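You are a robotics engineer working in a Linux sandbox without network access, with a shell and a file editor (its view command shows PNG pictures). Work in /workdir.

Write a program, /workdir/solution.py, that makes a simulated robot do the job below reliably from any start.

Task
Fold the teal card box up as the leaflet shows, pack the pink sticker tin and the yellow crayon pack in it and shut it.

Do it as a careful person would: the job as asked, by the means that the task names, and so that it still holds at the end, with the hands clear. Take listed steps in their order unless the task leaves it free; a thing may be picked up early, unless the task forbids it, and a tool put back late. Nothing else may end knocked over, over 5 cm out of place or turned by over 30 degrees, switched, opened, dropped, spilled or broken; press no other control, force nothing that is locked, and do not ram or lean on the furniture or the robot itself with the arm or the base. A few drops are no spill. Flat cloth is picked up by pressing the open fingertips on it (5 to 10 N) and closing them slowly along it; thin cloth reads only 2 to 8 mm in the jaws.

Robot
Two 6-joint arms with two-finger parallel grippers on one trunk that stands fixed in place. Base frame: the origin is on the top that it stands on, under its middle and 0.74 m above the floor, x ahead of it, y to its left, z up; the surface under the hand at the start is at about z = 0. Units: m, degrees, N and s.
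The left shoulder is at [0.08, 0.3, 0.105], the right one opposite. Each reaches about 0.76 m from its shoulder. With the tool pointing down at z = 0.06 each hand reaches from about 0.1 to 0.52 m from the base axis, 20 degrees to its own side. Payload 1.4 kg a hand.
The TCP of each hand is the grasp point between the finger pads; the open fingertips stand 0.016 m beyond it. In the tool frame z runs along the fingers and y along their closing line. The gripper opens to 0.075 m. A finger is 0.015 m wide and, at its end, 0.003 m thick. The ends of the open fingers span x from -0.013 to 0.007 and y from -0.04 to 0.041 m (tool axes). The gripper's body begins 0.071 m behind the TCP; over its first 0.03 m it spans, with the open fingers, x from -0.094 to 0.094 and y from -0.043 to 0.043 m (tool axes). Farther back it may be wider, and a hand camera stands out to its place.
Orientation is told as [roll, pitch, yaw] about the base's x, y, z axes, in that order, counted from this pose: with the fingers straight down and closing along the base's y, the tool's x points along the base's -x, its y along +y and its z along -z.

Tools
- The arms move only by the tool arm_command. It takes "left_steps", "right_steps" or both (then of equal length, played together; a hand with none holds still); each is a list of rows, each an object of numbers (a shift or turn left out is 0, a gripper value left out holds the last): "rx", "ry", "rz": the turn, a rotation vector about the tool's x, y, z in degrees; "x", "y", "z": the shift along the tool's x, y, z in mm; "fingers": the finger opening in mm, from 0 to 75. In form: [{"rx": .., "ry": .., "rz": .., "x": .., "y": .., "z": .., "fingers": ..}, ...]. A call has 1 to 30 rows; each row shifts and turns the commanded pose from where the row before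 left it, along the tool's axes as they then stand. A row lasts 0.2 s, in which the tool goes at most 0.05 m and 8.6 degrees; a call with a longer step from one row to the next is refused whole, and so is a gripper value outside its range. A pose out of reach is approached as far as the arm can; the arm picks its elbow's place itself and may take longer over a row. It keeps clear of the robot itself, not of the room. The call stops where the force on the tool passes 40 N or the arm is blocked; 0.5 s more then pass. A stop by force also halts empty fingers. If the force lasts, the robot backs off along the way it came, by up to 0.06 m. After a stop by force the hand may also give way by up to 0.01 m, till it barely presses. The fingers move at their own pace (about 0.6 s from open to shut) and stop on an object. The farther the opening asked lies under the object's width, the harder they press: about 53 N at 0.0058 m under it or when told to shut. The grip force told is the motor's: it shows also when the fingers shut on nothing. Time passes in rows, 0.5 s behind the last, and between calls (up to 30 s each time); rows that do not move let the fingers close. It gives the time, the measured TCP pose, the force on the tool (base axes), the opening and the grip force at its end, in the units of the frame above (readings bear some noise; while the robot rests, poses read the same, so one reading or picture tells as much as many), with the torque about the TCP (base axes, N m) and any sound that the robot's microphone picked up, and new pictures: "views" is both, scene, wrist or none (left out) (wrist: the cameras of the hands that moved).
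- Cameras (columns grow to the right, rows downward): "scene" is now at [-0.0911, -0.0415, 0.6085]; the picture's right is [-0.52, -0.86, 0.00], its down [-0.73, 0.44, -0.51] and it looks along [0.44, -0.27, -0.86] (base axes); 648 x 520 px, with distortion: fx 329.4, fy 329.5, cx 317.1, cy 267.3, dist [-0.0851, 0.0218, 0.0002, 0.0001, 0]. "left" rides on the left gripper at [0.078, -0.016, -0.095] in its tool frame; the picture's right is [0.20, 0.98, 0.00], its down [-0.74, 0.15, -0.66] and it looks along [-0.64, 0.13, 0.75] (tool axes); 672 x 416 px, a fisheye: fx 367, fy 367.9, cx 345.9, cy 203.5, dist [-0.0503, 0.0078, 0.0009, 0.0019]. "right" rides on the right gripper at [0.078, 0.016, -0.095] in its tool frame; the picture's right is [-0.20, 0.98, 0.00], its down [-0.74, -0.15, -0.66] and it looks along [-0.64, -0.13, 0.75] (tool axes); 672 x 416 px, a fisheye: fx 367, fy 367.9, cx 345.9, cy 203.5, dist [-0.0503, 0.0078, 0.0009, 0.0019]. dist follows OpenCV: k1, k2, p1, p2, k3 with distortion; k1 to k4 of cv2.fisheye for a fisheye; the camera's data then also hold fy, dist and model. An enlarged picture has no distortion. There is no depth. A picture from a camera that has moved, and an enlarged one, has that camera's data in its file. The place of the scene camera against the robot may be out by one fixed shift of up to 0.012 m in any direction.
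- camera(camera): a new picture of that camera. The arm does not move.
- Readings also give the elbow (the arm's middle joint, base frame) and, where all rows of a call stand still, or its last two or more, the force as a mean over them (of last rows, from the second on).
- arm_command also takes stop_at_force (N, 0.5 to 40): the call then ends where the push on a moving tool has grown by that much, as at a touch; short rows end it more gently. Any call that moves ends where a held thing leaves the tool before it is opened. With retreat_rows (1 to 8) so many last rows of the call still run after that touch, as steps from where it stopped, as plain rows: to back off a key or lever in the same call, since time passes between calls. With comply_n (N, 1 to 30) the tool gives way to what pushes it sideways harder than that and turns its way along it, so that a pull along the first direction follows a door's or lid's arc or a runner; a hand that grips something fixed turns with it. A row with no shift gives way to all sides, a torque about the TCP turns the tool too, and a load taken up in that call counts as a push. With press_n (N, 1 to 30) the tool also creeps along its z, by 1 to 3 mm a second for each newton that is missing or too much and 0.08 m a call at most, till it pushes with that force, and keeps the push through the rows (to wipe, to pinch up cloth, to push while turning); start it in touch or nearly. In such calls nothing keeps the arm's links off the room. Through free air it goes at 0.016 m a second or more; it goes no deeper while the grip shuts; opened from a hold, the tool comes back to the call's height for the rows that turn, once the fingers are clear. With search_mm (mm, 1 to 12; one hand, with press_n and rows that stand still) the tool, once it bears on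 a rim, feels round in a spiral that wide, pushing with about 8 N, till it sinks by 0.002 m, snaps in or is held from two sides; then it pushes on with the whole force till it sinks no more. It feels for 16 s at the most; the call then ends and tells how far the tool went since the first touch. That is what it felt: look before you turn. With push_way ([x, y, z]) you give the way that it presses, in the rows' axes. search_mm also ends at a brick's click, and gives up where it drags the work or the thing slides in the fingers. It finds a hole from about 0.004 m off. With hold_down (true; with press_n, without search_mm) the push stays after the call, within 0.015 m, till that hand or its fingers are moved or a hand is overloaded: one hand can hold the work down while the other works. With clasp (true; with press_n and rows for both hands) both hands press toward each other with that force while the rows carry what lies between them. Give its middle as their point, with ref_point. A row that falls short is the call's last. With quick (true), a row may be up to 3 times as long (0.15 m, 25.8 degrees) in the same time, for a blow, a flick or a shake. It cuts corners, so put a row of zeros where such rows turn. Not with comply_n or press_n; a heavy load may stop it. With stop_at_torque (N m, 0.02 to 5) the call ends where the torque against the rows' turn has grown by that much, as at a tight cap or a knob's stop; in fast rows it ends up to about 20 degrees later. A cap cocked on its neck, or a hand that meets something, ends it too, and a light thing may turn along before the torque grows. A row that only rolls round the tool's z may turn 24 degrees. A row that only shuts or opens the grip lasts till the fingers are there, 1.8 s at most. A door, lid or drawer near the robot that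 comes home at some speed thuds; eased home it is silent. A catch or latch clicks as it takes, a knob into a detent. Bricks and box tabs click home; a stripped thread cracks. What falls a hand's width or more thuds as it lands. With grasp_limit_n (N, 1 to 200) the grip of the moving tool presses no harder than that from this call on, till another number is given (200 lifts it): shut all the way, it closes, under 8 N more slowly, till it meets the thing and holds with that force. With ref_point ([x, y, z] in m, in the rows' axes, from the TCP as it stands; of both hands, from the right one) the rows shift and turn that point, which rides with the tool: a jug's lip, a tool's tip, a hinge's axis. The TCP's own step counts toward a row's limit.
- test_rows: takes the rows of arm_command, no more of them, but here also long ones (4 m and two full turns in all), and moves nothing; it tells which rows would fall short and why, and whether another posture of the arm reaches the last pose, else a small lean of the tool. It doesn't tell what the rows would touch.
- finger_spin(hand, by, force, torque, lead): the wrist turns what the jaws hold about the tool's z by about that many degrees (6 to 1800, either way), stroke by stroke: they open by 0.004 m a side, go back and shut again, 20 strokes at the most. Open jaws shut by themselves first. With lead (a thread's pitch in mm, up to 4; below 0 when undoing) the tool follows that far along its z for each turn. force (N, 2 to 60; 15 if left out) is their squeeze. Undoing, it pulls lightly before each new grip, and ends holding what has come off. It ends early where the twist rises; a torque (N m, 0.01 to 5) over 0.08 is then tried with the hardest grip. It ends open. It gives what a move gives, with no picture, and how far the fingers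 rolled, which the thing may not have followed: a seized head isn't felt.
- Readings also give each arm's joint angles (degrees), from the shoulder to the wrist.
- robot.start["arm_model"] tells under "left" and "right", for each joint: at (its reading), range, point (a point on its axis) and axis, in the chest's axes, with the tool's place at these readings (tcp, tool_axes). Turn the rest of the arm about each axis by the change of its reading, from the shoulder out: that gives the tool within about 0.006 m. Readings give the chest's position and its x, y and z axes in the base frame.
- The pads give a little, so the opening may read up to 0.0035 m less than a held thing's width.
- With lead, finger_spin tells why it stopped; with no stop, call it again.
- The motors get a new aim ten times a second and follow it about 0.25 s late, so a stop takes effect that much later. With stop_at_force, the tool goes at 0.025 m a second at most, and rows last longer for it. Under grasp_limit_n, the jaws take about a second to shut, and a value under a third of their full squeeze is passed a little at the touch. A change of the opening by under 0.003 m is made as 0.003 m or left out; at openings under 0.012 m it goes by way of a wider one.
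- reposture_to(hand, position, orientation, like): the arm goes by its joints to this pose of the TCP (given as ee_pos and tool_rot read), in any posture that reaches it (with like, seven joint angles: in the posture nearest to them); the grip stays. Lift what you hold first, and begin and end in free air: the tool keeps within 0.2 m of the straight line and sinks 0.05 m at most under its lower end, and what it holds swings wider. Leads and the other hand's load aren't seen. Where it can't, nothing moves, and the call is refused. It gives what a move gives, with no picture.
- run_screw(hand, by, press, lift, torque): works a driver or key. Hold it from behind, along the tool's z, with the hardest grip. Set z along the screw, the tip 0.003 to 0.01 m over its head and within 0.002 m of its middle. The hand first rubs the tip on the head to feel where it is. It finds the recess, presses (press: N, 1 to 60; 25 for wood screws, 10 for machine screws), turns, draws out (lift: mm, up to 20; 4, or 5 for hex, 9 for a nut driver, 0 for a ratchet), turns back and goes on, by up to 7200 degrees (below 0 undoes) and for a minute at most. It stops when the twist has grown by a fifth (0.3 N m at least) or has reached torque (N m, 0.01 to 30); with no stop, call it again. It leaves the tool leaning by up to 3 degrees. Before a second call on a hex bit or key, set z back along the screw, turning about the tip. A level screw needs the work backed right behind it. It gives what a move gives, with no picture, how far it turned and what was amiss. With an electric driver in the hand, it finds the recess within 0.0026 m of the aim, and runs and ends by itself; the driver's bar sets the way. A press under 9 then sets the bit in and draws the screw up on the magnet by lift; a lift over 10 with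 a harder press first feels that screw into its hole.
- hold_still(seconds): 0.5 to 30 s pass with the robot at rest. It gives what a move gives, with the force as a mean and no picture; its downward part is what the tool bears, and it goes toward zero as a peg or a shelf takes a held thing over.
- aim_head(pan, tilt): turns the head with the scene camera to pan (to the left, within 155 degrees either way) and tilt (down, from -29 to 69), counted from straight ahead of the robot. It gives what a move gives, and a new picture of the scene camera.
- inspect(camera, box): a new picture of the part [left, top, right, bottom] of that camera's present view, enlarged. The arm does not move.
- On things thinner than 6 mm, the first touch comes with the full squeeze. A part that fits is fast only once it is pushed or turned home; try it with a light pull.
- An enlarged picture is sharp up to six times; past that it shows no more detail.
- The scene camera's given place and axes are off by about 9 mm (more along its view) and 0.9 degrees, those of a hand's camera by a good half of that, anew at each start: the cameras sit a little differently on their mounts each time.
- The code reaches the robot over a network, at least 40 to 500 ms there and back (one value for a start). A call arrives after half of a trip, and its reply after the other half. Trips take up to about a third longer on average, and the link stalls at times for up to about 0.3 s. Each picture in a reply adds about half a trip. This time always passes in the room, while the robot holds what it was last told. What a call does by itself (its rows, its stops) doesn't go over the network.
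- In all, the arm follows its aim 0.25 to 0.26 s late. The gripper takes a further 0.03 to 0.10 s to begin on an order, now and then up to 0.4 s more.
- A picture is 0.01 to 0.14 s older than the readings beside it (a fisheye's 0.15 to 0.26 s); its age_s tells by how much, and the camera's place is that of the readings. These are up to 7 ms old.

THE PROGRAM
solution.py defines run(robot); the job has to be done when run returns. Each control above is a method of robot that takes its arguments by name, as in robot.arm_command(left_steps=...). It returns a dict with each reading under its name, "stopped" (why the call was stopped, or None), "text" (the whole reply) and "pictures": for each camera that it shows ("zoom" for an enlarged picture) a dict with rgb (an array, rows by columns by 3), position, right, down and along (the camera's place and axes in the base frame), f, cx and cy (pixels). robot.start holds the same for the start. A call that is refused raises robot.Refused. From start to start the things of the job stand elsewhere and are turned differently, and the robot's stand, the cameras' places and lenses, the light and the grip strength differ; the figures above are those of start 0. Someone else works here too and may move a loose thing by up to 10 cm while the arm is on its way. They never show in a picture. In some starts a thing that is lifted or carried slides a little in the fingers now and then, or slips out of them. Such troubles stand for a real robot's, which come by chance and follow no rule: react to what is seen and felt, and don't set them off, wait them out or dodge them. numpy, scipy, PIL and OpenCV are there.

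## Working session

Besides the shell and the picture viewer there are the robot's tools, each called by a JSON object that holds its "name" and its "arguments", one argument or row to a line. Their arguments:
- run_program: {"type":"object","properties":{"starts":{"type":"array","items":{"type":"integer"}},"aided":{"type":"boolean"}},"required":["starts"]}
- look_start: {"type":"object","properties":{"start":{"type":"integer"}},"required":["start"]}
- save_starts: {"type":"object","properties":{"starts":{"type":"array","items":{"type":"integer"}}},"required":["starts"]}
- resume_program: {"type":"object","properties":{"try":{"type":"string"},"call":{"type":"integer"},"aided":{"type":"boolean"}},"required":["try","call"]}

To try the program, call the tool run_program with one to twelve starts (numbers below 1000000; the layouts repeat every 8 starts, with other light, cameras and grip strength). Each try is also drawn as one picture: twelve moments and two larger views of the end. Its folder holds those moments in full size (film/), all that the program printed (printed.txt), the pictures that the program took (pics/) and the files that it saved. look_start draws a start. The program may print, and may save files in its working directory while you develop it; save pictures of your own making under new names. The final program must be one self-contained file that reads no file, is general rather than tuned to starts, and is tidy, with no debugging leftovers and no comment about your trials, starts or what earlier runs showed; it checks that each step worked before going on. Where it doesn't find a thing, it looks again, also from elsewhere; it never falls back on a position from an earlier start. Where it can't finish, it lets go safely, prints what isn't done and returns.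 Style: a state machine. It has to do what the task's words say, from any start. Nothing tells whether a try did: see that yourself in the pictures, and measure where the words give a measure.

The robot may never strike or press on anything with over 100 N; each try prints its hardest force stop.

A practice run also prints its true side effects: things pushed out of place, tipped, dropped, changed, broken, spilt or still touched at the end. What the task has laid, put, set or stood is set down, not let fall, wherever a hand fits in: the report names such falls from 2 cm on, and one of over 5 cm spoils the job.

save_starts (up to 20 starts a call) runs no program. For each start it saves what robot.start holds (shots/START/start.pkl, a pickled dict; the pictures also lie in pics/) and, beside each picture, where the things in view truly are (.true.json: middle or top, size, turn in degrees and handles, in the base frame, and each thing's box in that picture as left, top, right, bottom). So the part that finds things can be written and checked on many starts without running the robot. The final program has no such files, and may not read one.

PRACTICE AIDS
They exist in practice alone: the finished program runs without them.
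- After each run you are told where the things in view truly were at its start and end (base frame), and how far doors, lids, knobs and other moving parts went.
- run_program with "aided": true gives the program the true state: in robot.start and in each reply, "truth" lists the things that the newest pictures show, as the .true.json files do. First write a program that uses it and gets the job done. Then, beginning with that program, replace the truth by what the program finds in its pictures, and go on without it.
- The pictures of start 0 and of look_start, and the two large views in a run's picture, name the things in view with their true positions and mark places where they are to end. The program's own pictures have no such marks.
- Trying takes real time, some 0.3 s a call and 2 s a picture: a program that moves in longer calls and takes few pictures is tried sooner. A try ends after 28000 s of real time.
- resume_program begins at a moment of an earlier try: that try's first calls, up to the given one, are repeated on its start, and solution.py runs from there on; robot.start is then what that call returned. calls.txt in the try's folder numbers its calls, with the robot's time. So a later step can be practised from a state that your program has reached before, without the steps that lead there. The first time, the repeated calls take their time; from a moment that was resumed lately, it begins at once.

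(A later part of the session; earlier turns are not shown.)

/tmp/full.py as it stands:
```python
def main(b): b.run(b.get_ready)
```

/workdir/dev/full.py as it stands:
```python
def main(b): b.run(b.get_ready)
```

```bash
cd /workdir; wc -l src/*.py dev/truth.py dev/full.py; cat dev/m.sh; cat src/f_job.py
```

```text
   393 src/a_geom.py
   160 src/b_rig.py
   576 src/c_sight.py
   231 src/d_plan.py
   653 src/e_strokes.py
   546 src/f_job.py
   105 dev/truth.py
     1 dev/full.py
  2665 total
#!/bin/bash
cd /workdir; cat src/a_geom.py src/b_rig.py src/c_sight.py src/d_plan.py src/e_strokes.py src/f_job.py dev/truth.py "$@" > solution.py; python3 -m py_compile solution.py


# ---------------------------------------------------------------- the job

SURE, LIKELY = 0.85, 0.7
MOST_TRIES, MOST_MOVES, MOST_HITCHES, MOST_SEARCHES = 10, 6, 40, 4
BOX_ROOM = 18.0
GRIP_PLACES = dict(zip(LID_PARTS, ((-5, -18, -30), (5, 18, 30), (-30, 0, 30))))
POSTS = np.array([[0, 0, 42], *([x, y, 48] for x, y, _ in FOOT.values())])


class Bench:
    """The two arms at work on the box, with what is known of it and of the things around it."""

    def __init__(self, rig):
        self.rig, self.eyes = rig, Eyes(rig)
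        self.box, self.leaflet, self.table, self.items, self.packed = None, None, None, {}, {}
        self.working, self.hoped, self.wary, self.loose = None, None, [], CREASES
        self.moves, self.bound_for, self.tries = 0, [], collections.Counter()

    @property
    def around(self):
        blocks = [(self.leaflet @ SHEET @ shift(0, 40, 150), np.array([213.0, 43, 152])),
                  (self.leaflet @ shift(0, 50, 125), np.array([213.0, 50, 125])),
                  (self.table @ shift(TABLE[0] + 100), np.array([100.0, 2000, 2000])),
                  (self.table @ shift(0, TABLE[1] + 100), np.array([2000.0, 100, 2000]))]
        return Room(blocks + [(place @ shift(z=ITEMS[name][2] / 2), ITEMS[name] / 2) for name, place in self.items.items()],
                    self.rig.offsets, barred=self.rig.barred)

    def room(self):
        return self.around.including(self.box.blocks())

    def survey(self):
        """Find the blank, the leaflet and the table, which stands in a corner of the room, before an arm moves."""
        views = [self.eyes.scene(pan) for pan in (None, 70, -40, 0)]
        for view in views:
            fit = find_blank(view)
            if fit.share > 0.75 and fit.count > 120:
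                error = inverse(view.pose) @ fit.pose
                break
        else:
            raise Hitch("the blank is not in view")
        for view in views:
            view.pose = view.pose @ error
        self.box, self.leaflet = fit.box, next((place for view in views if (place := find_leaflet(view, fit.box)) is not None), None)
        if self.leaflet is None:
            raise Hitch("the leaflet is not in view")
        self.table = find_table(views, self.box, self.leaflet)
        for name, view in itertools.product(ITEMS, views):
            if (seen := find_item(view, name, self.table)) and seen[1] < 2 * CLEARLY:
                self.items[name] = seen[0]

    def parking(self, arm, sights, coming=()):
        """A folded posture near the arm's present one that leaves the head its view of the sights, and the other arm its room."""
        options, eye, room = parkings(arm.hand), self.eyes.whole.pose[:3, 3], self.room()
        aside = np.linalg.norm(cross(balls(arm.hand, options, WIDE)[:, :, None] - eye, unit(sights - eye)), axis=-1)
        hidden = (aside < BALL_RADII[:, None] + 8).any(1).mean(1)
        covers = room.covers(arm.hand, options, WIDE)
        clear = [room.including(self.wary).clearance(arm.hand, options, WIDE), 4 * arms_apart(covers, arm.other().cover(room)),
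                 *(arms_apart(covers, cover) for cover in coming)]
        return options[(150 * hidden + 0.1 * np.abs(options - arm.joints())[:, :3].max(1) + 0.3 * np.maximum(20 - PARKINGS[:, 0], 0)
                        - 2 * np.minimum(np.min(clear, 0), 35)).argmin()]

    def make_way(self, arm, poses):
        """Turn the other arm away if it is near where this one is going."""
        other, room = arm.other(), self.room()
        covers = room.covers(arm.hand, joints_for(arm.hand, poses), WIDE)
        if arms_apart(covers, other.cover(room)).min() < 20:
            other.travel(self.parking(other, 1000 * UP[None], covers), room)

    def park(self, *arms, sights=None):
        """Take the arms out of the head's view of the box, above all of its raised parts."""
        if sights is None:
            wanted = np.isin(RIM_PANEL, [NAMES.index(name) for name in raised(self.box)])
            points = on_panels(panel_frames(self.box), RIM_PANEL, np.c_[RIM_POINT, 0 * RIM_PANEL])
            sights = np.vstack([points[::12], points[wanted][::4]])
        self.eyes.forget()
        for arm in arms or sorted(self.rig.arms.values(), key=lambda arm: arm is self.working):
            arm.travel(self.parking(arm, sights), self.room(), wary=self.wary)

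    def lookouts(self, arm, spots, count, room_needed):
        """Joint angles, unlike each other, from which the hand's camera looks at one of these spots."""
        poses = np.array([shift(*spot) @ spin("z", turn) @ spin("x", lean) @ spin("y", tilt) @ shift(-100, 0, 125) @ DOWN
                          for spot in spots for turn in range(0, 360, 20) for lean in (-18, 0, 18) for tilt in (-10, 12, 30)])
        joints, room = joints_for(arm.hand, poses), self.room().including([], arm.other().cover(self.around))
        joints = joints[(room.joint_room(arm.hand, joints) > 5) & (np.abs(joints[:, 0]) < 112)]
        clear = room.clearance(arm.hand, joints, WIDE) if len(joints) else np.zeros(0)
        joints, chosen = joints[clear > room_needed], []
        while len(chosen) < min(count, len(joints)):
            away = [np.linalg.norm((joints - taken) * [1, 1, 1, 1, 1, 0.4], axis=-1) for taken in chosen]
            chosen.append(joints[np.min(away, 0).argmax() if away else np.linalg.norm(joints - np.median(joints, 0), axis=-1).argmin()])
        return chosen

    def calibrate(self):
        """Show the flat blank to all three cameras, and so find their mounts' errors and those of the arms' readings."""
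        self.park()
        self.eyes.scene(0)
        rough, view = self.box.place, self.eyes.close_up(self.corners())
        fit, shots = max((Fit(view, seed, 30, (1.0, 12)) for seed in places_near(view, self.box)), key=Fit.merit), []
        if fit.share < 0.75:
            raise Hitch("the blank is not where it was seen")
        self.box, head_pose, put_right = fit.box, fit.pose, HOME
        for hand, arm in self.rig.arms.items():
            views = []
            for joints in self.lookouts(arm, carry(self.box.place, [(0, v, 0) for v in (-60, 50, 160)]), 5, 40):
                arm.travel(joints, self.room(), WIDE)
                views.append(self.eyes.wrist(arm))
                fit = max((Fit(views[-1], self.box.changed(shift(dx, dy) @ put_right @ self.box.place), camera=(2.5, 20), reaches=FAR)
                           for dx in (-25, 0, 25) for dy in (-25, 0, 25)), key=Fit.merit)
                if fit.share < 0.85: P("shot", hand, joints, fit.count, round(fit.share, 2))
                if fit.count > 60 and fit.share > 0.75:
                    shots.append((hand, arm.joints() - arm.offsets, self.box.place @ inverse(fit.box.place) @ fit.pose))
                    put_right = self.eyes.solve(shots)
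            if sum(shot[0] == hand for shot in shots) < 3:
                raise Hitch(f"the {hand} hand's camera does not see the blank")
            self.eyes.set_mount(hand, views)
            self.park(arm)
        put_right = self.eyes.solve(shots)
        self.eyes.head_error = self.eyes.head_error @ inverse(view.pose) @ put_right @ head_pose
        self.box = self.box.changed(put_right @ self.box.place)
        self.leaflet, self.table = (self.box.place @ inverse(rough) @ place for place in (self.leaflet, self.table))
        leaflet = find_leaflet(self.eyes.scene(), self.box)
        self.eyes.leaflet = self.leaflet = self.leaflet if leaflet is None else leaflet
        if Rim(self.eyes.close_up(self.corners()), self.box).share(within=4)[1] < LIKELY:
            raise Hitch("the blank has been moved meanwhile")

    def views_of(self, spot, count):
        """Pictures by the hands' cameras, the nearer hand's first, of a spot that the head can't see well."""
        for arm in sorted(self.rig.arms.values(), key=lambda arm: np.linalg.norm(spot - FOOT[arm.hand])):
            for joints in self.lookouts(arm, [spot], count, 20):
                arm.travel(joints, self.room(), WIDE)
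                yield self.eyes.wrist(arm)
            self.park(arm)

    def locate(self, name):
        """Find where a thing lies now: with the head, then from close by wherever it was glimpsed or last seen, then all over."""
        def spots():
            yield from (place[:3, 3] for place in glimpses[:1] + known)
            yield from carry(self.table, [(u, v, 0) for u in (-190, 30) for v in range(-500, 501, 250)])

        def shown_by(view):
            seen = find_item(view, name, self.table)
            P("   locate", name, seen and (unplanar(seen[0]), round(seen[1], 1)), TRUTH[name]["centre"], TRUTH[name]["yaw"])
            if seen:
                glimpses.insert(0, seen[0])
            return seen and seen[1] < CLEARLY

        glimpses, known = [], [self.items[name]] if name in self.items else []
        found = shown_by(self.eyes.scene())
        for spot in () if found else spots():
            if min(np.linalg.norm(spot - foot) for foot in FOOT.values()) < 750 and (found := any(map(shown_by, self.views_of(spot, 2)))):
                break
        self.park()
        if not found:
            raise Hitch(f"the {name} is not in view")
        self.items[name] = glimpses[0]
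        return glimpses[0]

    def locate_items(self):
        for name in ITEMS:
            if name not in self.packed:
                self.locate(name)

    def corners(self, box=None):
        return np.vstack(list((box or self.box).corners().values()))

    def register(self, arm, needed=True):
        """Check the box by the hand's camera, which shows more than the head's."""
        seen = self.eyes.register(arm, self.box, self.loose, needed)
        if any(abs(seen.folds[name] - self.box.folds[name]) > 12 for name in CREASES):
            self.box, self.hoped = seen, None
            raise Hitch("a panel stands otherwise than it seemed")

    def sighting(self, guesses, moved):
        """The best fit to the head's view that one of these guesses leads to."""
        self.box = guesses[0]
        with contextlib.suppress(NoWay):
            self.park()
        view = self.eyes.close_up(np.vstack([self.corners(guess) for guess in guesses]))
        place = max((Fit(view, guess, 15) for guess in guesses), key=Fit.merit).box.place
        LOOKS.append((self.rig.calls, guesses, moved, self.loose, place))
        return max((follow(view, guess.changed(place), moved, self.loose, 15) for guess in guesses[:1 + bool(moved)]), key=Fit.merit)

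    def look(self):
        """Find the box's place and folds anew, whether the last stroke has worked or not; search if it is not as guessed."""
        def searches():
            yield self.eyes.scene(), places_near
            if fit.share < LIKELY:
                yield self.eyes.scene(), places_anywhere
            if fit.share < LIKELY:
                yield from zip(self.views_of(guesses[0].place[:3, 3], 2), itertools.repeat(places_near))

        guesses = [self.box] if self.hoped is None else [self.hoped, self.box]
        moved = [name for name in CREASES if guesses[0].folds[name] != self.box.folds[name]]
        shapes = [{name: guess.folds[name] for name in moved} for guess in guesses] + LID_SWING * (self.loose != CREASES)
        try:
            fit = self.sighting(guesses, moved)
            for view, places in searches() if fit.share < SURE else ():
                P("   unsure", fit.count, round(fit.share, 2))
                found = seek_box(view, guesses[0] if fit.share < LIKELY else fit.box, shapes, places)
                fit = max(fit, self.sighting([found], moved), key=Fit.merit)
                if fit.share >= SURE:
                    break
        finally:
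            self.box = guesses[-1]
        compare(fit.box, "look %d %.2f" % (fit.count, fit.share))
        if fit.share < LIKELY:
            raise Hitch("the box is not made out")
        self.box, self.hoped, self.wary = fit.box, None, []

    def perform(self, stroke, hoped):
        """Do a stroke where the box lies, then look at the result; hoped: the box as it should be then."""
        score, hand, way, holds = stroke.best(self.box.place, self.around, WORKABLE)
        settings = stroke.settings[way or 0]
        P("--", type(stroke).__name__, getattr(stroke, "name", ""), round(score, 1), hand, settings if "array" not in repr(settings) else "", *[carry(inverse(self.box.place) @ hold, [0, 0, TIP])[:2] for hold in holds or ()], "call", self.rig.calls)
        if hand is None:
            raise Hitch("no hand can reach")
        arm = self.rig.arms[hand]
        self.make_way(arm, stroke.key_poses(self.box.place)[way])
        self.working, self.hoped = arm, hoped
        swing = LID_SWING if hoped.folds["lid"] != self.box.folds["lid"] else [{}]
        self.wary = [block for folds in swing for block in self.box.changed(hoped.place, folds).blocks()]
        stroke.do(self, arm, settings, holds)
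        if holds:
            stroke.holds[-1].leave(arm.other())
        self.look()

    def let_go(self):
        """Set down what is carried, ease each hand off, open it and draw it back; the helping one holds on till last."""
        arms = sorted((arm for arm in self.rig.arms.values() if arm.engaged or arm.loaded), key=lambda arm: arm is not self.working)
        for arm in arms:
            for _ in range(4):
                if arm.loaded and arm.gap() > 30 and arm.pose()[2, 3] > 20:
                    with contextlib.suppress(Hitch):
                        arm.stay(20, press_n=3)
            with contextlib.suppress(Hitch):
                arm.move([arm.pose()])
            with contextlib.suppress(Hitch):
                arm.stay(3, None if arm.gap() < 1 else min(arm.gap() + 25, WIDE), grasp_limit_n=200)
            with contextlib.suppress(Hitch):
                arm.back_off(np.clip(125 - arm.pose()[2, 3], 45, 80))
            arm.loaded = False
        for arm in arms * 2:
            if arm.pose()[2, 3] < 110:
                with contextlib.suppress(Hitch):
                    arm.rise(125 - arm.pose()[2, 3])

    def room_for_box(self, places, box):
        """At each of these places, the card's least distances from each thing around it, the robot's posts and the table's edges."""
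        def distances(points):
            posts = np.linalg.norm(points[:, None, :2] - POSTS[:, :2], axis=-1) - POSTS[:, 2] + 100 * (points[:, 2:] < 10)
            return np.r_[around.distances(points).min(0), posts.min(0), on_table(self.table, points).min() + 40]

        card = np.vstack([np.linspace(a, b, int(np.linalg.norm(b - a) / 30) + 2)[1:]
                          for corners in box.changed(HOME).corners().values() for a, b in zip(corners, np.roll(corners, 1, 0))])
< truncated lines 268-295 >
...         room = np.min([self.room_for_box(places, box) for box in (self.box, self.box.changed(folds=folds))], (0, 2))
            return np.interp(room, [-50, 3, BOX_ROOM], [110, 7, 0])

        @functools.cache
        def leg_to(index):
            return self.mover(start, goals[index])

        start = self.box.place
        reach, move = score(start, WORKABLE), None
        best = max(reach - cramp([start])[0], WORKABLE - 10)
        if best >= GOOD_ENOUGH - 4 * self.moves and reach > WORKABLE:
            return None
        (x, y, yaw), turns = unplanar(start), np.arange(-90, 91, 10) if self.box.standing() else np.zeros(1)
        grid = np.array(list(itertools.product(range(150, 451, 20), range(-390, 391, 30), yaw + turns)))
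        grid = np.vstack([grid + CHANCE.uniform(-1, 1, 3) * [10, 15, 5 * turns.any()], *self.bound_for])
        goals = [planar(*spot) for spot in grid]
        cramps = cramp(goals)
        costs = cramps + [2 + effort(u - x, v - y, turn - yaw) + 0.02 * max(math.hypot(u - 260, v) - 120, 0) for u, v, turn in grid]
        order = [index for index in np.argsort(costs) if cramps[index] < 7]
        stopovers = CHANCE.permutation([index for index in order if cramps[index] < 2][:200])[:40]
        for index in order:
            cost, goal = costs[index], goals[index]
            if best + cost > 17:
                break
            value = min(score(goal, max(best + cost, -6)), 17.0)
            if value > max(best + cost, -6):
                detours = (leg_to(via) for via in stopovers if best < -4 and leg_to(via) and self.mover(goals[via], goal))
                if stroke := leg_to(index) or next(detours, None):
                    best, move, self.bound_for = value - cost, stroke, [] if leg_to(index) else [grid[index]]
        P("MOVE", move and unplanar(move.goal), round(best, 1))
        return move or (self.better_place(strokes[-1:], folds) if len(strokes) > 1 else None)

    def better_spot(self, name, aside, zone):
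        """A stroke that slides a thing to where a hand can take it, that far aside from the middle and out of the zone; or None."""
        def drawback(way):
            poses = np.array([shift(*way + height * UP) @ lying @ grip for height in (20, 70) for _, grip in grips_across()[:6]])
            clear = max(rooms[hand].clearance(hand, joints_for(hand, poses), WIDE, True).reshape(2, -1).min(0).max() for hand in HANDS)
            remote = min(abs(np.linalg.norm(lying[:3, 3] + way - foot) - 300) for foot in FOOT.values()) * (clear < 7)
            return (0.05 * max(aside - abs(lying[1, 3] + way[1]), 0) + min(2 * max(22 - clear, 0), 30) + 0.05 * remote + 0.005 * np.linalg.norm(way)
                    + 3 * max(32 - zone.distance(outline + way).min(), 0) + 0.5 * max(25 - from_feet(outline + way).mean(), 0))

        lying, room = self.items[name], self.room()
        room = Room([block for block in room.blocks if np.abs(block[0] - lying)[:2, 3].max() > 1], self.rig.offsets)
        obstacles, rooms = room.including(self.box.blocks(flat_too=True)), {hand: room.including([], idle_cover(room, hand)) for hand in HANDS}
        outline = carry(lying, ITEMS[name] * [(u, v, 0) for u in np.linspace(-0.5, 0.5, 5) for v in (-0.5, 0, 0.5)])
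        least, brink = WORKABLE + 1 if from_feet(lying[:3, 3]) < 25 else 0.0, min(on_table(self.table, outline).min() - 4, 25)
        need, now = np.minimum(obstacles.distances(outline).min(0) - 2, 12), drawback(np.zeros(3))
        ways = [np.array([dx, dy, 0.0]) for dx in range(-240, 301, 30) for dy in range(-300, 301, 30) if (dx or dy) and now > 2]
        ways = [way for way in ways if on_table(self.table, outline + way).min() > brink and obstacles.distance(outline + way).min() > 30
                and (obstacles.distances(outline + np.linspace(0 * way, way, 16)[:, None]).min((0, 1)) >= need).all()]
        for cost, index in sorted((drawback(way), index) for index, way in enumerate(ways)):
            if cost < now - 1.5 and (stroke := Slide(self.box, name, lying, ways[index])).best(self.box.place, self.around, least)[1]:
                P("SLIDE", name, unplanar(lying), ways[index], round(now, 1), round(cost, 1))
                return stroke
        return None

    def rearrange(self, name, aside=0, zone=Room([], None)):
        """Slide a thing to a better spot if it needs one, or lies in the zone; tells whether it did."""
        stroke = self.better_spot(name, aside, zone) if self.tries[Slide, name] < MOST_TRIES else None
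        if stroke:
            stroke.vary(self.tries[Slide, name] // 2)
            self.tries[Slide, name] += 1
            self.perform(stroke, self.box)
        return bool(stroke)

    def clear_way(self, stroke, folds):
        """Slide a thing out of the box's way to a place where the stroke can be done; tells whether it did."""
        items, self.items = self.items, {}
        move = self.better_place([stroke], folds)
        self.items = items
        if move is None:
            return False
        self.locate_items()
        zone = Room([block for place in glide(self.box.place, move.goal, 5) for block in self.box.changed(place).blocks(flat_too=True)], None)
        return any(self.rearrange(name, zone=zone) for name in sorted(items, key=lambda name: zone.distance(items[name][:3, 3])))

    def work(self, stroke, folds, then=()):
        """Do the stroke, which is to leave these folds; but move the box instead if it, or those after it, need that."""
        key = type(stroke), stroke.name
        stroke.vary(self.tries[key])
        move = self.better_place([*then, stroke], folds) if self.moves < MOST_MOVES else None
        if not move and not stroke.best(self.box.place, self.around, -2.0)[1] and self.clear_way(stroke, folds):
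            return
        self.moves = self.moves + 1 if move else 0
        if move:
            move.vary(self.moves - 1)
            self.perform(move, self.box.changed(move.goal))
        elif self.tries[key] < MOST_TRIES:
            self.tries[key] += 1
            self.perform(stroke, self.box.changed(folds=folds))
            self.rig.barred.clear()
        else:
            raise Stuck(f"the {stroke.name} has withstood {MOST_TRIES} tries")


def effort(dx, dy, turn):
    return math.hypot(dx, dy) * 0.02 + abs(turn) * 0.04


class Job(Bench):
    """The state machine: each state does one stroke, looks at the result, and names the next state."""

    def __init__(self, rig):
        super().__init__(rig)
        self.steps = [self.get_ready, self.make_room, self.fold_sides, self.turn_ears, self.raise_front_wall, self.roll_inner_wall,
                      self.crease_lid_parts, self.raise_back_wall, self.pack, self.shut]

    def run(self, state):
        step, hitches, lost = state, 0, 0
        while state:
            step = state if state in self.steps else step
            try:
                state = state(step) if state == self.recover else state()
            except Exception as trouble:
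                print(f"{state.__name__}: {trouble}")
                P("HITCH", state.__name__, trouble if isinstance(trouble, (Hitch, Stuck)) else traceback.format_exc())
                state, hitches, lost = self.recover, hitches + 1, lost + 1 if state == self.recover else 0
                if isinstance(trouble, Stuck) or hitches > MOST_HITCHES or lost > MOST_SEARCHES:
                    return self.give_up(step)
        print("The box is folded, packed and shut.")

    def recover(self, step):
        self.let_go()
        if step != self.get_ready:
            self.look()
        return step

    def give_up(self, step):
        self.let_go()
        print("Not done:", ", ".join(state.__name__.replace("_", " ") for state in self.steps[self.steps.index(step):]))

    def get_ready(self):
        self.survey()
        self.calibrate()
        return self.make_room

    def make_room(self):
        self.locate_items()
        return self.make_room if any(self.rearrange(name, 360) for name in reversed(ITEMS)) else self.fold_sides

    def first_short(self, names, angle, stroke, slack):
        """The first of these creases that is short of the angle; one that the stroke has worked twice has some slack."""
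        return next((name for name in names if self.box.folds[name] < angle - slack * (self.tries[stroke, name] > 1)), None)

    def leaning(self, names, angle, stroke):
        """The first of these walls that leans too far out for the stroke; it is stood up about once for each try of that."""
        return next((name for name in names if self.box.folds[name] < angle and self.tries[Straighten, name] < 2 + self.tries[stroke]), None)

    def edge_is_up(self, name):
        """Whether a pad can hook under the panel's edge; a low edge will do when lifting it again has not helped."""
        return self.box.edge_height(name) > (8 if self.tries[LiftEdge, name] > 2 + self.tries[FoldOver, name] else 12.5)

    def lay_over(self, name, places, shape, force, spots, folds, touched=()):
        """Lift a flat panel's edge, or fold over a panel whose edge is up."""
        if self.edge_is_up(name):
            self.work(FoldOver(self.box, name, places, shape, force, spots, touched), folds)
        else:
            lifted = {name: max(self.box.folds[name] + 5, 15)}
            self.work(LiftEdge(self.box, name, places), lifted,
                      [FoldOver(self.box.changed(folds=lifted), name, places, shape, force, spots, touched)])

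    def fold_sides(self):
        name = self.first_short(SIDES, 81, FoldOver, 3)
        if name is None:
            return self.turn_ears
        way = 1 if name == SIDES[0] else -1
        spots = [(-way * u, v, cost) for u in (0, 50) for v, cost in ((-170, 10), (-110, 6), (-60, 0), (60, 0), (110, 6), (170, 10))]
        ears = family(name)[1:]
        self.lay_over(name, (-30, -15, 0, 15, 30), {name: [156]}, 28, spots, {name: 86} | dict.fromkeys(ears, -35), ears)
        return self.fold_sides

    def turn_ears(self):
        name = self.first_short(EARS[:2], 83, TurnEar, 8) or self.first_short(EARS[2:], 76, TurnEar, 4)
        if name is None:
            return self.raise_front_wall
        lifted = self.edge_is_up("inner wall")
        if name in EARS[2:] and not lifted:
            self.work(LiftEdge(self.box, "inner wall", (-40, -20, 0, 20, 40)), {"inner wall": 15})
            return self.turn_ears
        spots = [(u, v, cost) for u in (-50, 0, 50)
                 for v, cost in ((-170, 3), (-110, 1), (-40, 0), (40, 0), (110, 1), (170, 3), (240, 4))[int(lifted):]]
        pinch, rest = (20, 84) if name in EARS[2:] else (4, 89)
        self.work(TurnEar(self.box, name, pinch, spots), {name: rest})
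        return self.turn_ears

    def raise_front_wall(self):
        if self.box.folds["front wall"] > 30:
            return self.roll_inner_wall
        spots = [(u, v, cost) for u in (-45, -20, 0, 20, 45) for v, cost in ((20, 0), (40, 0), (55, 1))]
        self.lay_over("inner wall", (-20, 0, 20), dict(zip(FRONT, ([35, 88], [10, 9], [22, 21]))), 0, spots, dict(zip(FRONT, (43, 1, 12))))
        return self.raise_front_wall

    def roll_inner_wall(self):
        if self.box.folds["front wall"] > 84 and sum(self.box.folds[name] for name in FRONT) > 255:
            locked = FRONT + SIDES + EARS[2:]
            self.box, self.loose = self.box.changed(folds=dict.fromkeys(locked, 90)), [name for name in CREASES if name not in locked]
            return self.crease_lid_parts
        if name := self.leaning(SIDES, 86, (RollInnerWall, "inner wall")):
            self.work(Straighten(self.box, name, (-30, 0, 30), 94), {name: 89})
        else:
            self.work(RollInnerWall(self.box), dict.fromkeys(FRONT + SIDES + EARS[2:], 90))
        return self.roll_inner_wall

    def crease_lid_parts(self):
        name = self.first_short(LID_PARTS[:2], 84, FoldOver, 3) or self.first_short(LID_PARTS[2:], 45, FoldOver, 5)
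        if name is None:
            return self.raise_back_wall
        way = {"right lid wing": 1, "left lid wing": -1, "lid flap": 0}[name]
        if way:
            spots = [(-way * u, v, cost) for u in (0, 35, 60) for v, cost in ((180, 1), (220, 0), (260, 0))]
        else:
            spots = [(u, v, abs(u) * 0.02 + cost) for u in (-45, 0, 45) for v, cost in ((175, 1), (190, 0), (205, 1))]
        far, force = (168, 10) if way else (114, 0)
        self.lay_over(name, GRIP_PLACES[name], {name: [far]}, force, spots, {name: sprung(far)})
        return self.crease_lid_parts

    def raise_back_wall(self):
        if self.box.folds["back wall"] > 30:
            return self.pack
        if sum(self.box.folds[name] for name in HINGES) < 30:
            self.work(LiftLid(self.box), {"back wall": 19, "lid": 22})
        else:
            self.work(PushLid(self.box), {"back wall": 35, "lid": 19})
        return self.raise_back_wall

    def pack(self):
        name = next((name for name in ITEMS if name not in self.packed), None)
        if name is None:
            return self.shut
        inside = inverse(self.box.place) @ self.locate(name)
        corners = carry(inside, ITEMS[name] * [(u, v, 0) for u in (-0.5, 0.5) for v in (-0.5, 0.5)])
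        if (np.abs(corners[:, :2]) < [92, 82]).all():
            self.packed[name] = inside
            del self.items[name]
        elif not self.rearrange(name):
            self.work(Pack(self.box, name, self.items[name], self.free_places(name)), {})
        return self.pack

    def free_places(self, name):
        """Places on the box's floor for a thing, with their costs: beside the other one, failing that on top of it."""
        places = [(0, shift(x, 3, CARD) @ spin("z", 90)) for x in (-37, 37)] + [(3, shift(0, y, CARD)) for y in (-31, 37)]
        for other, place in self.packed.items():
            taken = Room([(place, ITEMS[other] * [0.5, 0.5, 1])], None)
            rim = (ITEMS[name] + [6, 18, 0]) * [(u, v, 0) for u in np.linspace(-0.5, 0.5, 9) for v in np.linspace(-0.5, 0.5, 5)]
            places = ([(cost, goal) for cost, goal in places if taken.distance(carry(goal, rim)).min() > 0]
                      or [(0, shift(z=CARD + ITEMS[other][2]) @ place)])
        return places

    def shut(self):
        wall, lid = (self.box.folds[name] for name in HINGES)
        if wall > 76 and wall + lid > 177:
            return None
        if wall > 76 and wall + lid > 155:
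            self.work(PressLid(self.box, min(3 * self.tries[PressLid, "lid"], 9)), {"back wall": 89, "lid": 91, "lid flap": 88})
        elif name := self.leaning(LID_PARTS[:2], 84, (TuckFlap, "lid")):
            self.work(Straighten(self.box, name, GRIP_PLACES[name], 104), {name: 89})
        else:
            self.work(TuckFlap(self.box, min(3 * self.tries[TuckFlap, "lid"], 6)), {"back wall": 88, "lid": 90, "lid flap": 88})
        return self.shut


def run(robot):
    job = Job(Rig(robot))
    job.run(job.get_ready)
```

```bash
cd /workdir; cat src/d_plan.py
```

```text
# ---------------------------------------------------------------- choosing how to do a stroke

GOOD_ENOUGH, WORKABLE = 6.0, -12.0
FLIPS = (1, -1)
BEHIND_TIPS = [i for i in range(HAND_COUNT) if i >= FINGER_COUNT or i % len(FINGER_BALLS) > 1]
PARKINGS = np.array([[turn, *fold, 0, 0] for turn in range(-40, 91, 10) for fold in ((-10, 95, 80), (-35, 112, 82))], float)
ASIDE = 18
SLANTS = ((14, 0, 0), (0, 0, 1.5), (27, 0, 2.5), (14, 16, 2), (14, -16, 2))  # tilt, lean, cost


def parkings(hand):
    """Folded postures, turned from the middle to the arm's own side."""
    return PARKINGS * [1 if hand == "left" else -1, 1, 1, 1, 1, 1]


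def idle_cover(room, hand):
    """The other arm, parked out of this one's way."""
    return room.covers(OTHER[hand], parkings(OTHER[hand])[ASIDE], 0)[0]


def worth(clearance):
    return np.interp(clearance, [-100, 0, 6, 20], [-500, -40, 8, 20])


def holds_at(spots, height=CARD, yaws=range(0, 360, 30), slants=SLANTS):
    """Ways to press shut fingertips on the spots (x, y, cost)."""
    return [(cost + extra, fingertip(shift(x, y, height) @ spin("z", yaw) @ spin("x", lean) @ spin("y", -tilt), 1))
            for x, y, cost in spots for yaw in yaws for tilt, lean, extra in slants]


def grips_on(box, walls, places=(-40, 0, 40)):
    """Ways to take one of these standing walls between the pads, from above."""
    frames = box.changed(HOME).frames()
    return [(abs(x) * 0.04 + abs(tilt) * 0.15, fingertip(frames[wall] @ shift(x, 32, 0) @ spin("x", -90) @ spin("y", tilt), flip))
            for wall in walls for x in places for tilt in (-25, -12, 0, 12, 25) for flip in FLIPS]


class Hold:
    """A way for the second hand to help. gap: its opening; touched: panels it may meet; span: which of the
    working hand's key poses it is there for; moves: shifts of its pose that it goes through."""
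    gap, touched, span, moves = 0.0, (), slice(None), np.array([HOME])

    def __init__(self, options):
        self.costs, self.poses = map(np.array, zip(*options))

    def weed(self, blocks, working):
        """Drop the options that are in the way of the box, and put those first that leave the working hand room."""
        holding = hand_balls(self.poses, self.gap, 0)
        clear = (Room(blocks, None).distance(holding) - BALL_RADII[:HAND_COUNT]).min(1)
        apart = np.linalg.norm(holding[:, FINGER_COUNT:, None] - working, axis=-1).min((1, 2))
        order = np.argsort(self.costs - worth(clear) - 0.1 * np.minimum(apart, 130))
        kept = order[clear[order] > min(0, clear.max() - 3)]
        self.costs, self.poses = self.costs[kept], self.poses[kept]


class Press(Hold):
    """Hold the box with shut fingertips pressed on its flat parts."""
    lift = 25

    def __init__(self, spots, force=18):
        super().__init__(holds_at(spots))
        self.force = force

    def take(self, job, arm, pose):
        arm.travel(shift(z=30) @ pose, job.room(), 0)
        if not self.touched:
            job.register(arm, needed=False)
        self.height = pose[2, 3]
        arm.move([shift(z=25) @ pose, shift(z=5) @ pose])
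        arm.stay(7, press_n=self.force, hold_down=True)
        show(arm, "hold")
        if (arm.pose() - pose)[2, 3] < -11:
            raise Hitch("the holding hand has missed the box")

    def leave(self, arm):
        arm.rise(self.lift + max(self.height - arm.pose()[2, 3], 0), step=8)


class Clamp(Hold):
    """Hold the box by a side wall, best by one that leans, upright, so that the front wall comes to a stop against it."""
    gap, touched = 30.0, SIDES

    def __init__(self, box):
        super().__init__([(cost + 2 * np.clip(min(box.folds[side], 86) - box.folds[other], 0, 5), pose) for side, other in (SIDES, SIDES[::-1])
                          for cost, pose in grips_on(box.changed(folds={side: 92}), [side], (-45, -20, 0, 20, 45))])

    def take(self, job, arm, pose):
        arm.travel(pose @ shift(z=-45), job.room(), 40)
        job.register(arm)
        arm.move([pose @ shift(z=-40), shift(z=2) @ pose])
        arm.stay(3, 0, grasp_limit_n=200)
        if arm.gap() > 8:
            raise Hitch("the side is not between the pads")
        arm.stay(5, press_n=12, hold_down=True)
        show(arm, "hold")

    def leave(self, arm):
        arm.stay(2, self.gap)
        arm.back_off(50)


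class Seat(Hold):
    """Press on the top of the double front wall, which drives its tabs into their slots."""
    touched, span = ("front wall", "wall top", "inner wall"), slice(-2, None)

    def __init__(self):
        super().__init__(holds_at([(x, -76, abs(x) * 0.01) for x in (-75, -50, 50, 75)], 83, (60, 90, 120, 240, 270, 300)))

    def take(self, job, arm, pose):
        arm.travel(pose, job.around.including(job.hoped.blocks()), 0)
        arm.move([shift(z=-15) @ pose])

    @staticmethod
    def push(arm, force):
        arm.stay(11, press_n=force, hold_down=True)
        show(arm, "pressed")

    def leave(self, arm):
        arm.rise(30, step=8)


class Brace(Press):
    """Hold the box by pressing on the top of its front wall, leaning out of the lid's way."""
    touched, span, force, lift = Seat.touched, slice(5), 12, 30

    def __init__(self):
        Hold.__init__(self, [(abs(x) * 0.04 + abs(tilt) * 0.1 + lean * 0.1 + abs(turn) * 0.05,
                              fingertip(shift(x, -77, 62) @ spin("x", lean) @ spin("y", tilt) @ spin("z", turn), flip))
                             for x in (-40, 0, 40) for lean in (10, 16, 22) for tilt in (-14, 0, 14) for turn in (-45, -22, 0, 22, 45)
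                             for flip in FLIPS])


class Poke(Hold):
    """Reach for the box's front with one finger over the other; the lower one goes through these points."""
    gap, touched, span = 50.0, tuple(PANELS), slice(5, None)

    def __init__(self, points):
        super().__init__([(abs(lean - 50) * 0.1 + abs(aside) * 0.08 + abs(roll) * 0.08,
                           fingertip(shift(*points[0]) @ spin("z", aside) @ spin("x", lean) @ spin("z", roll), flip, self.gap / 2))
                          for lean in (36, 47, 58, 69) for aside in (-36, -18, 0, 18, 36) for roll in (-30, 0, 30) for flip in FLIPS
                          if aside * roll <= 0])
        self.moves = np.array([shift(*point - points[0]) for point in points])

    def leave(self, arm):
        arm.back_off(30)


class Stroke:
    """Work on the box by one hand, while the other may help. Poses are in the box's frame.

    ways: (cost, key poses, settings); gap: the fingers' opening; touched: panels that the working hand may meet;
    holds: what the other hand does, in turn; folds: the creases' angles at the stroke's far end; swept: for each
    key pose, the moving panels that only the fingertips may meet.
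    """
    name, most = "lid", 100

    def __init__(self, box, ways, gap, touched, holds=(), folds=None, swept=()):
        self.box, self.gap, self.touched, self.holds, self.folds = box, gap, touched, holds, folds
        self.swept = [Room(blocks, None) for blocks in swept]
        clear = self.clear_of_swept(hand_balls(np.array([way[1] for way in ways]), gap, 0), BEHIND_TIPS)
        ways = sorted(((cost + max(6 - room, 0), *way) for (cost, *way), room in zip(ways, clear) if room > -4), key=lambda way: way[0])
        self.costs, self.poses = np.array([way[0] for way in ways]), np.array([way[1] for way in ways])
        self.settings = [way[2] for way in ways]
        for hold in holds:
            working = hand_balls(self.poses[:2], gap, 0)[:, :, FINGER_COUNT:-3].mean(0).reshape(-1, 3)
            hold.weed(self.in_the_way(hold, box.changed(HOME)), working)

    def vary(self, failures):
        """Shuffle the preferences, so that a stroke that has failed is done in another way."""
        for choice in (self, *self.holds):
            choice.costs = choice.costs + CHANCE.uniform(0, 4 * min(failures, 3), len(choice.costs))

    def clear_of_swept(self, centres, chosen):
        """Least distance of the chosen balls from the moving panels; centres: by way, key pose and ball."""
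        return np.min([np.full(len(centres), np.inf)] + [(room.distance(centres[:, i, chosen]) - BALL_RADII[chosen]).min(1)
                                                         for i, room in enumerate(self.swept)], 0)

    def in_the_way(self, hold, box):
        return (box.blocks(hold.touched) + box.changed(folds=self.folds).blocks(set(PANELS) - set(self.touched) | set(hold.touched))
                + [(box.place @ frame, half) for room in self.swept[hold.span] for frame, half in room.blocks])

    def key_poses(self, place):
        return place @ self.poses

    @staticmethod
    def ranked(room, hand, poses, costs, gap, most):
        """Clearances, costs, indices and joint angles of the reachable ones among the pose lists, the best first."""
        joints = joints_for(hand, poses)
        chosen = np.flatnonzero(room.joint_room(hand, joints).min(1) > 0.5)[:most]
        if not len(chosen):
            return [], [], [], []
        clear = room.clearance(hand, joints[chosen].reshape(-1, 6), gap, True).reshape(len(chosen), -1).min(1)
        costs = costs[chosen] + room.reluctance(hand, joints[chosen])
        order = np.argsort(costs - worth(clear))
        return clear[order], costs[order], chosen[order], joints[chosen[order]]

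    def best(self, place, around, least=-np.inf):
        """(score, working hand, its way's index, the other hand's poses) with the box at that place; no hand if none beats least."""
        box, best = self.box.changed(place), (least, None, None, None)
        for hand in HANDS:
            idle = None if self.holds else idle_cover(around, hand)
            helps, room = None, around.including(box.blocks(self.touched), idle)
            for clear, cost, index, joints in list(zip(*self.ranked(room, hand, self.key_poses(place), self.costs, self.gap, self.most)))[:24]:
                poses = []
                if worth(clear) - cost <= best[0]:
                    break
                if helps is None:
                    helps = [self.helps(hold, OTHER[hand], box, around) for hold in self.holds]
                if None in helps:
                    break
                working = room.covers(hand, joints, self.gap).astype(np.float32)
                clear = min(clear, self.clear_of_swept(carry(inverse(place), working[None, :, 0]), IS_LINK)[0])
                for hold, (clears, costs, chosen, covers) in zip(self.holds, helps):
                    clears, costs = np.minimum(clears, clear), cost + costs
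                    for cover in working[hold.span][::-1]:
                        hopeful = worth(clears) - costs > best[0]
                        if hopeful.any():
                            clears[hopeful] = np.minimum(clears[hopeful], arms_apart(covers[hopeful], cover))
                    pick = (worth(clears) - costs).argmax()
                    clear, cost, poses = clears[pick], costs[pick], poses + [place @ hold.poses[chosen[pick]]]
                if worth(clear) - cost > best[0]:
                    best = (worth(clear) - cost, hand, index, poses)
        return best

    def helps(self, hold, hand, box, around):
        """Clearances, costs, indices and covers of the hold's options that this hand can reach, or None."""
        room = around.including(self.in_the_way(hold, box))
        clear, costs, chosen, joints = self.ranked(room, hand, box.place @ hold.moves @ hold.poses[:, None], hold.costs, hold.gap, 130)
        return (clear, costs, chosen, room.covers(hand, joints[:, 0], hold.gap).astype(np.float32)) if len(chosen) else None
```

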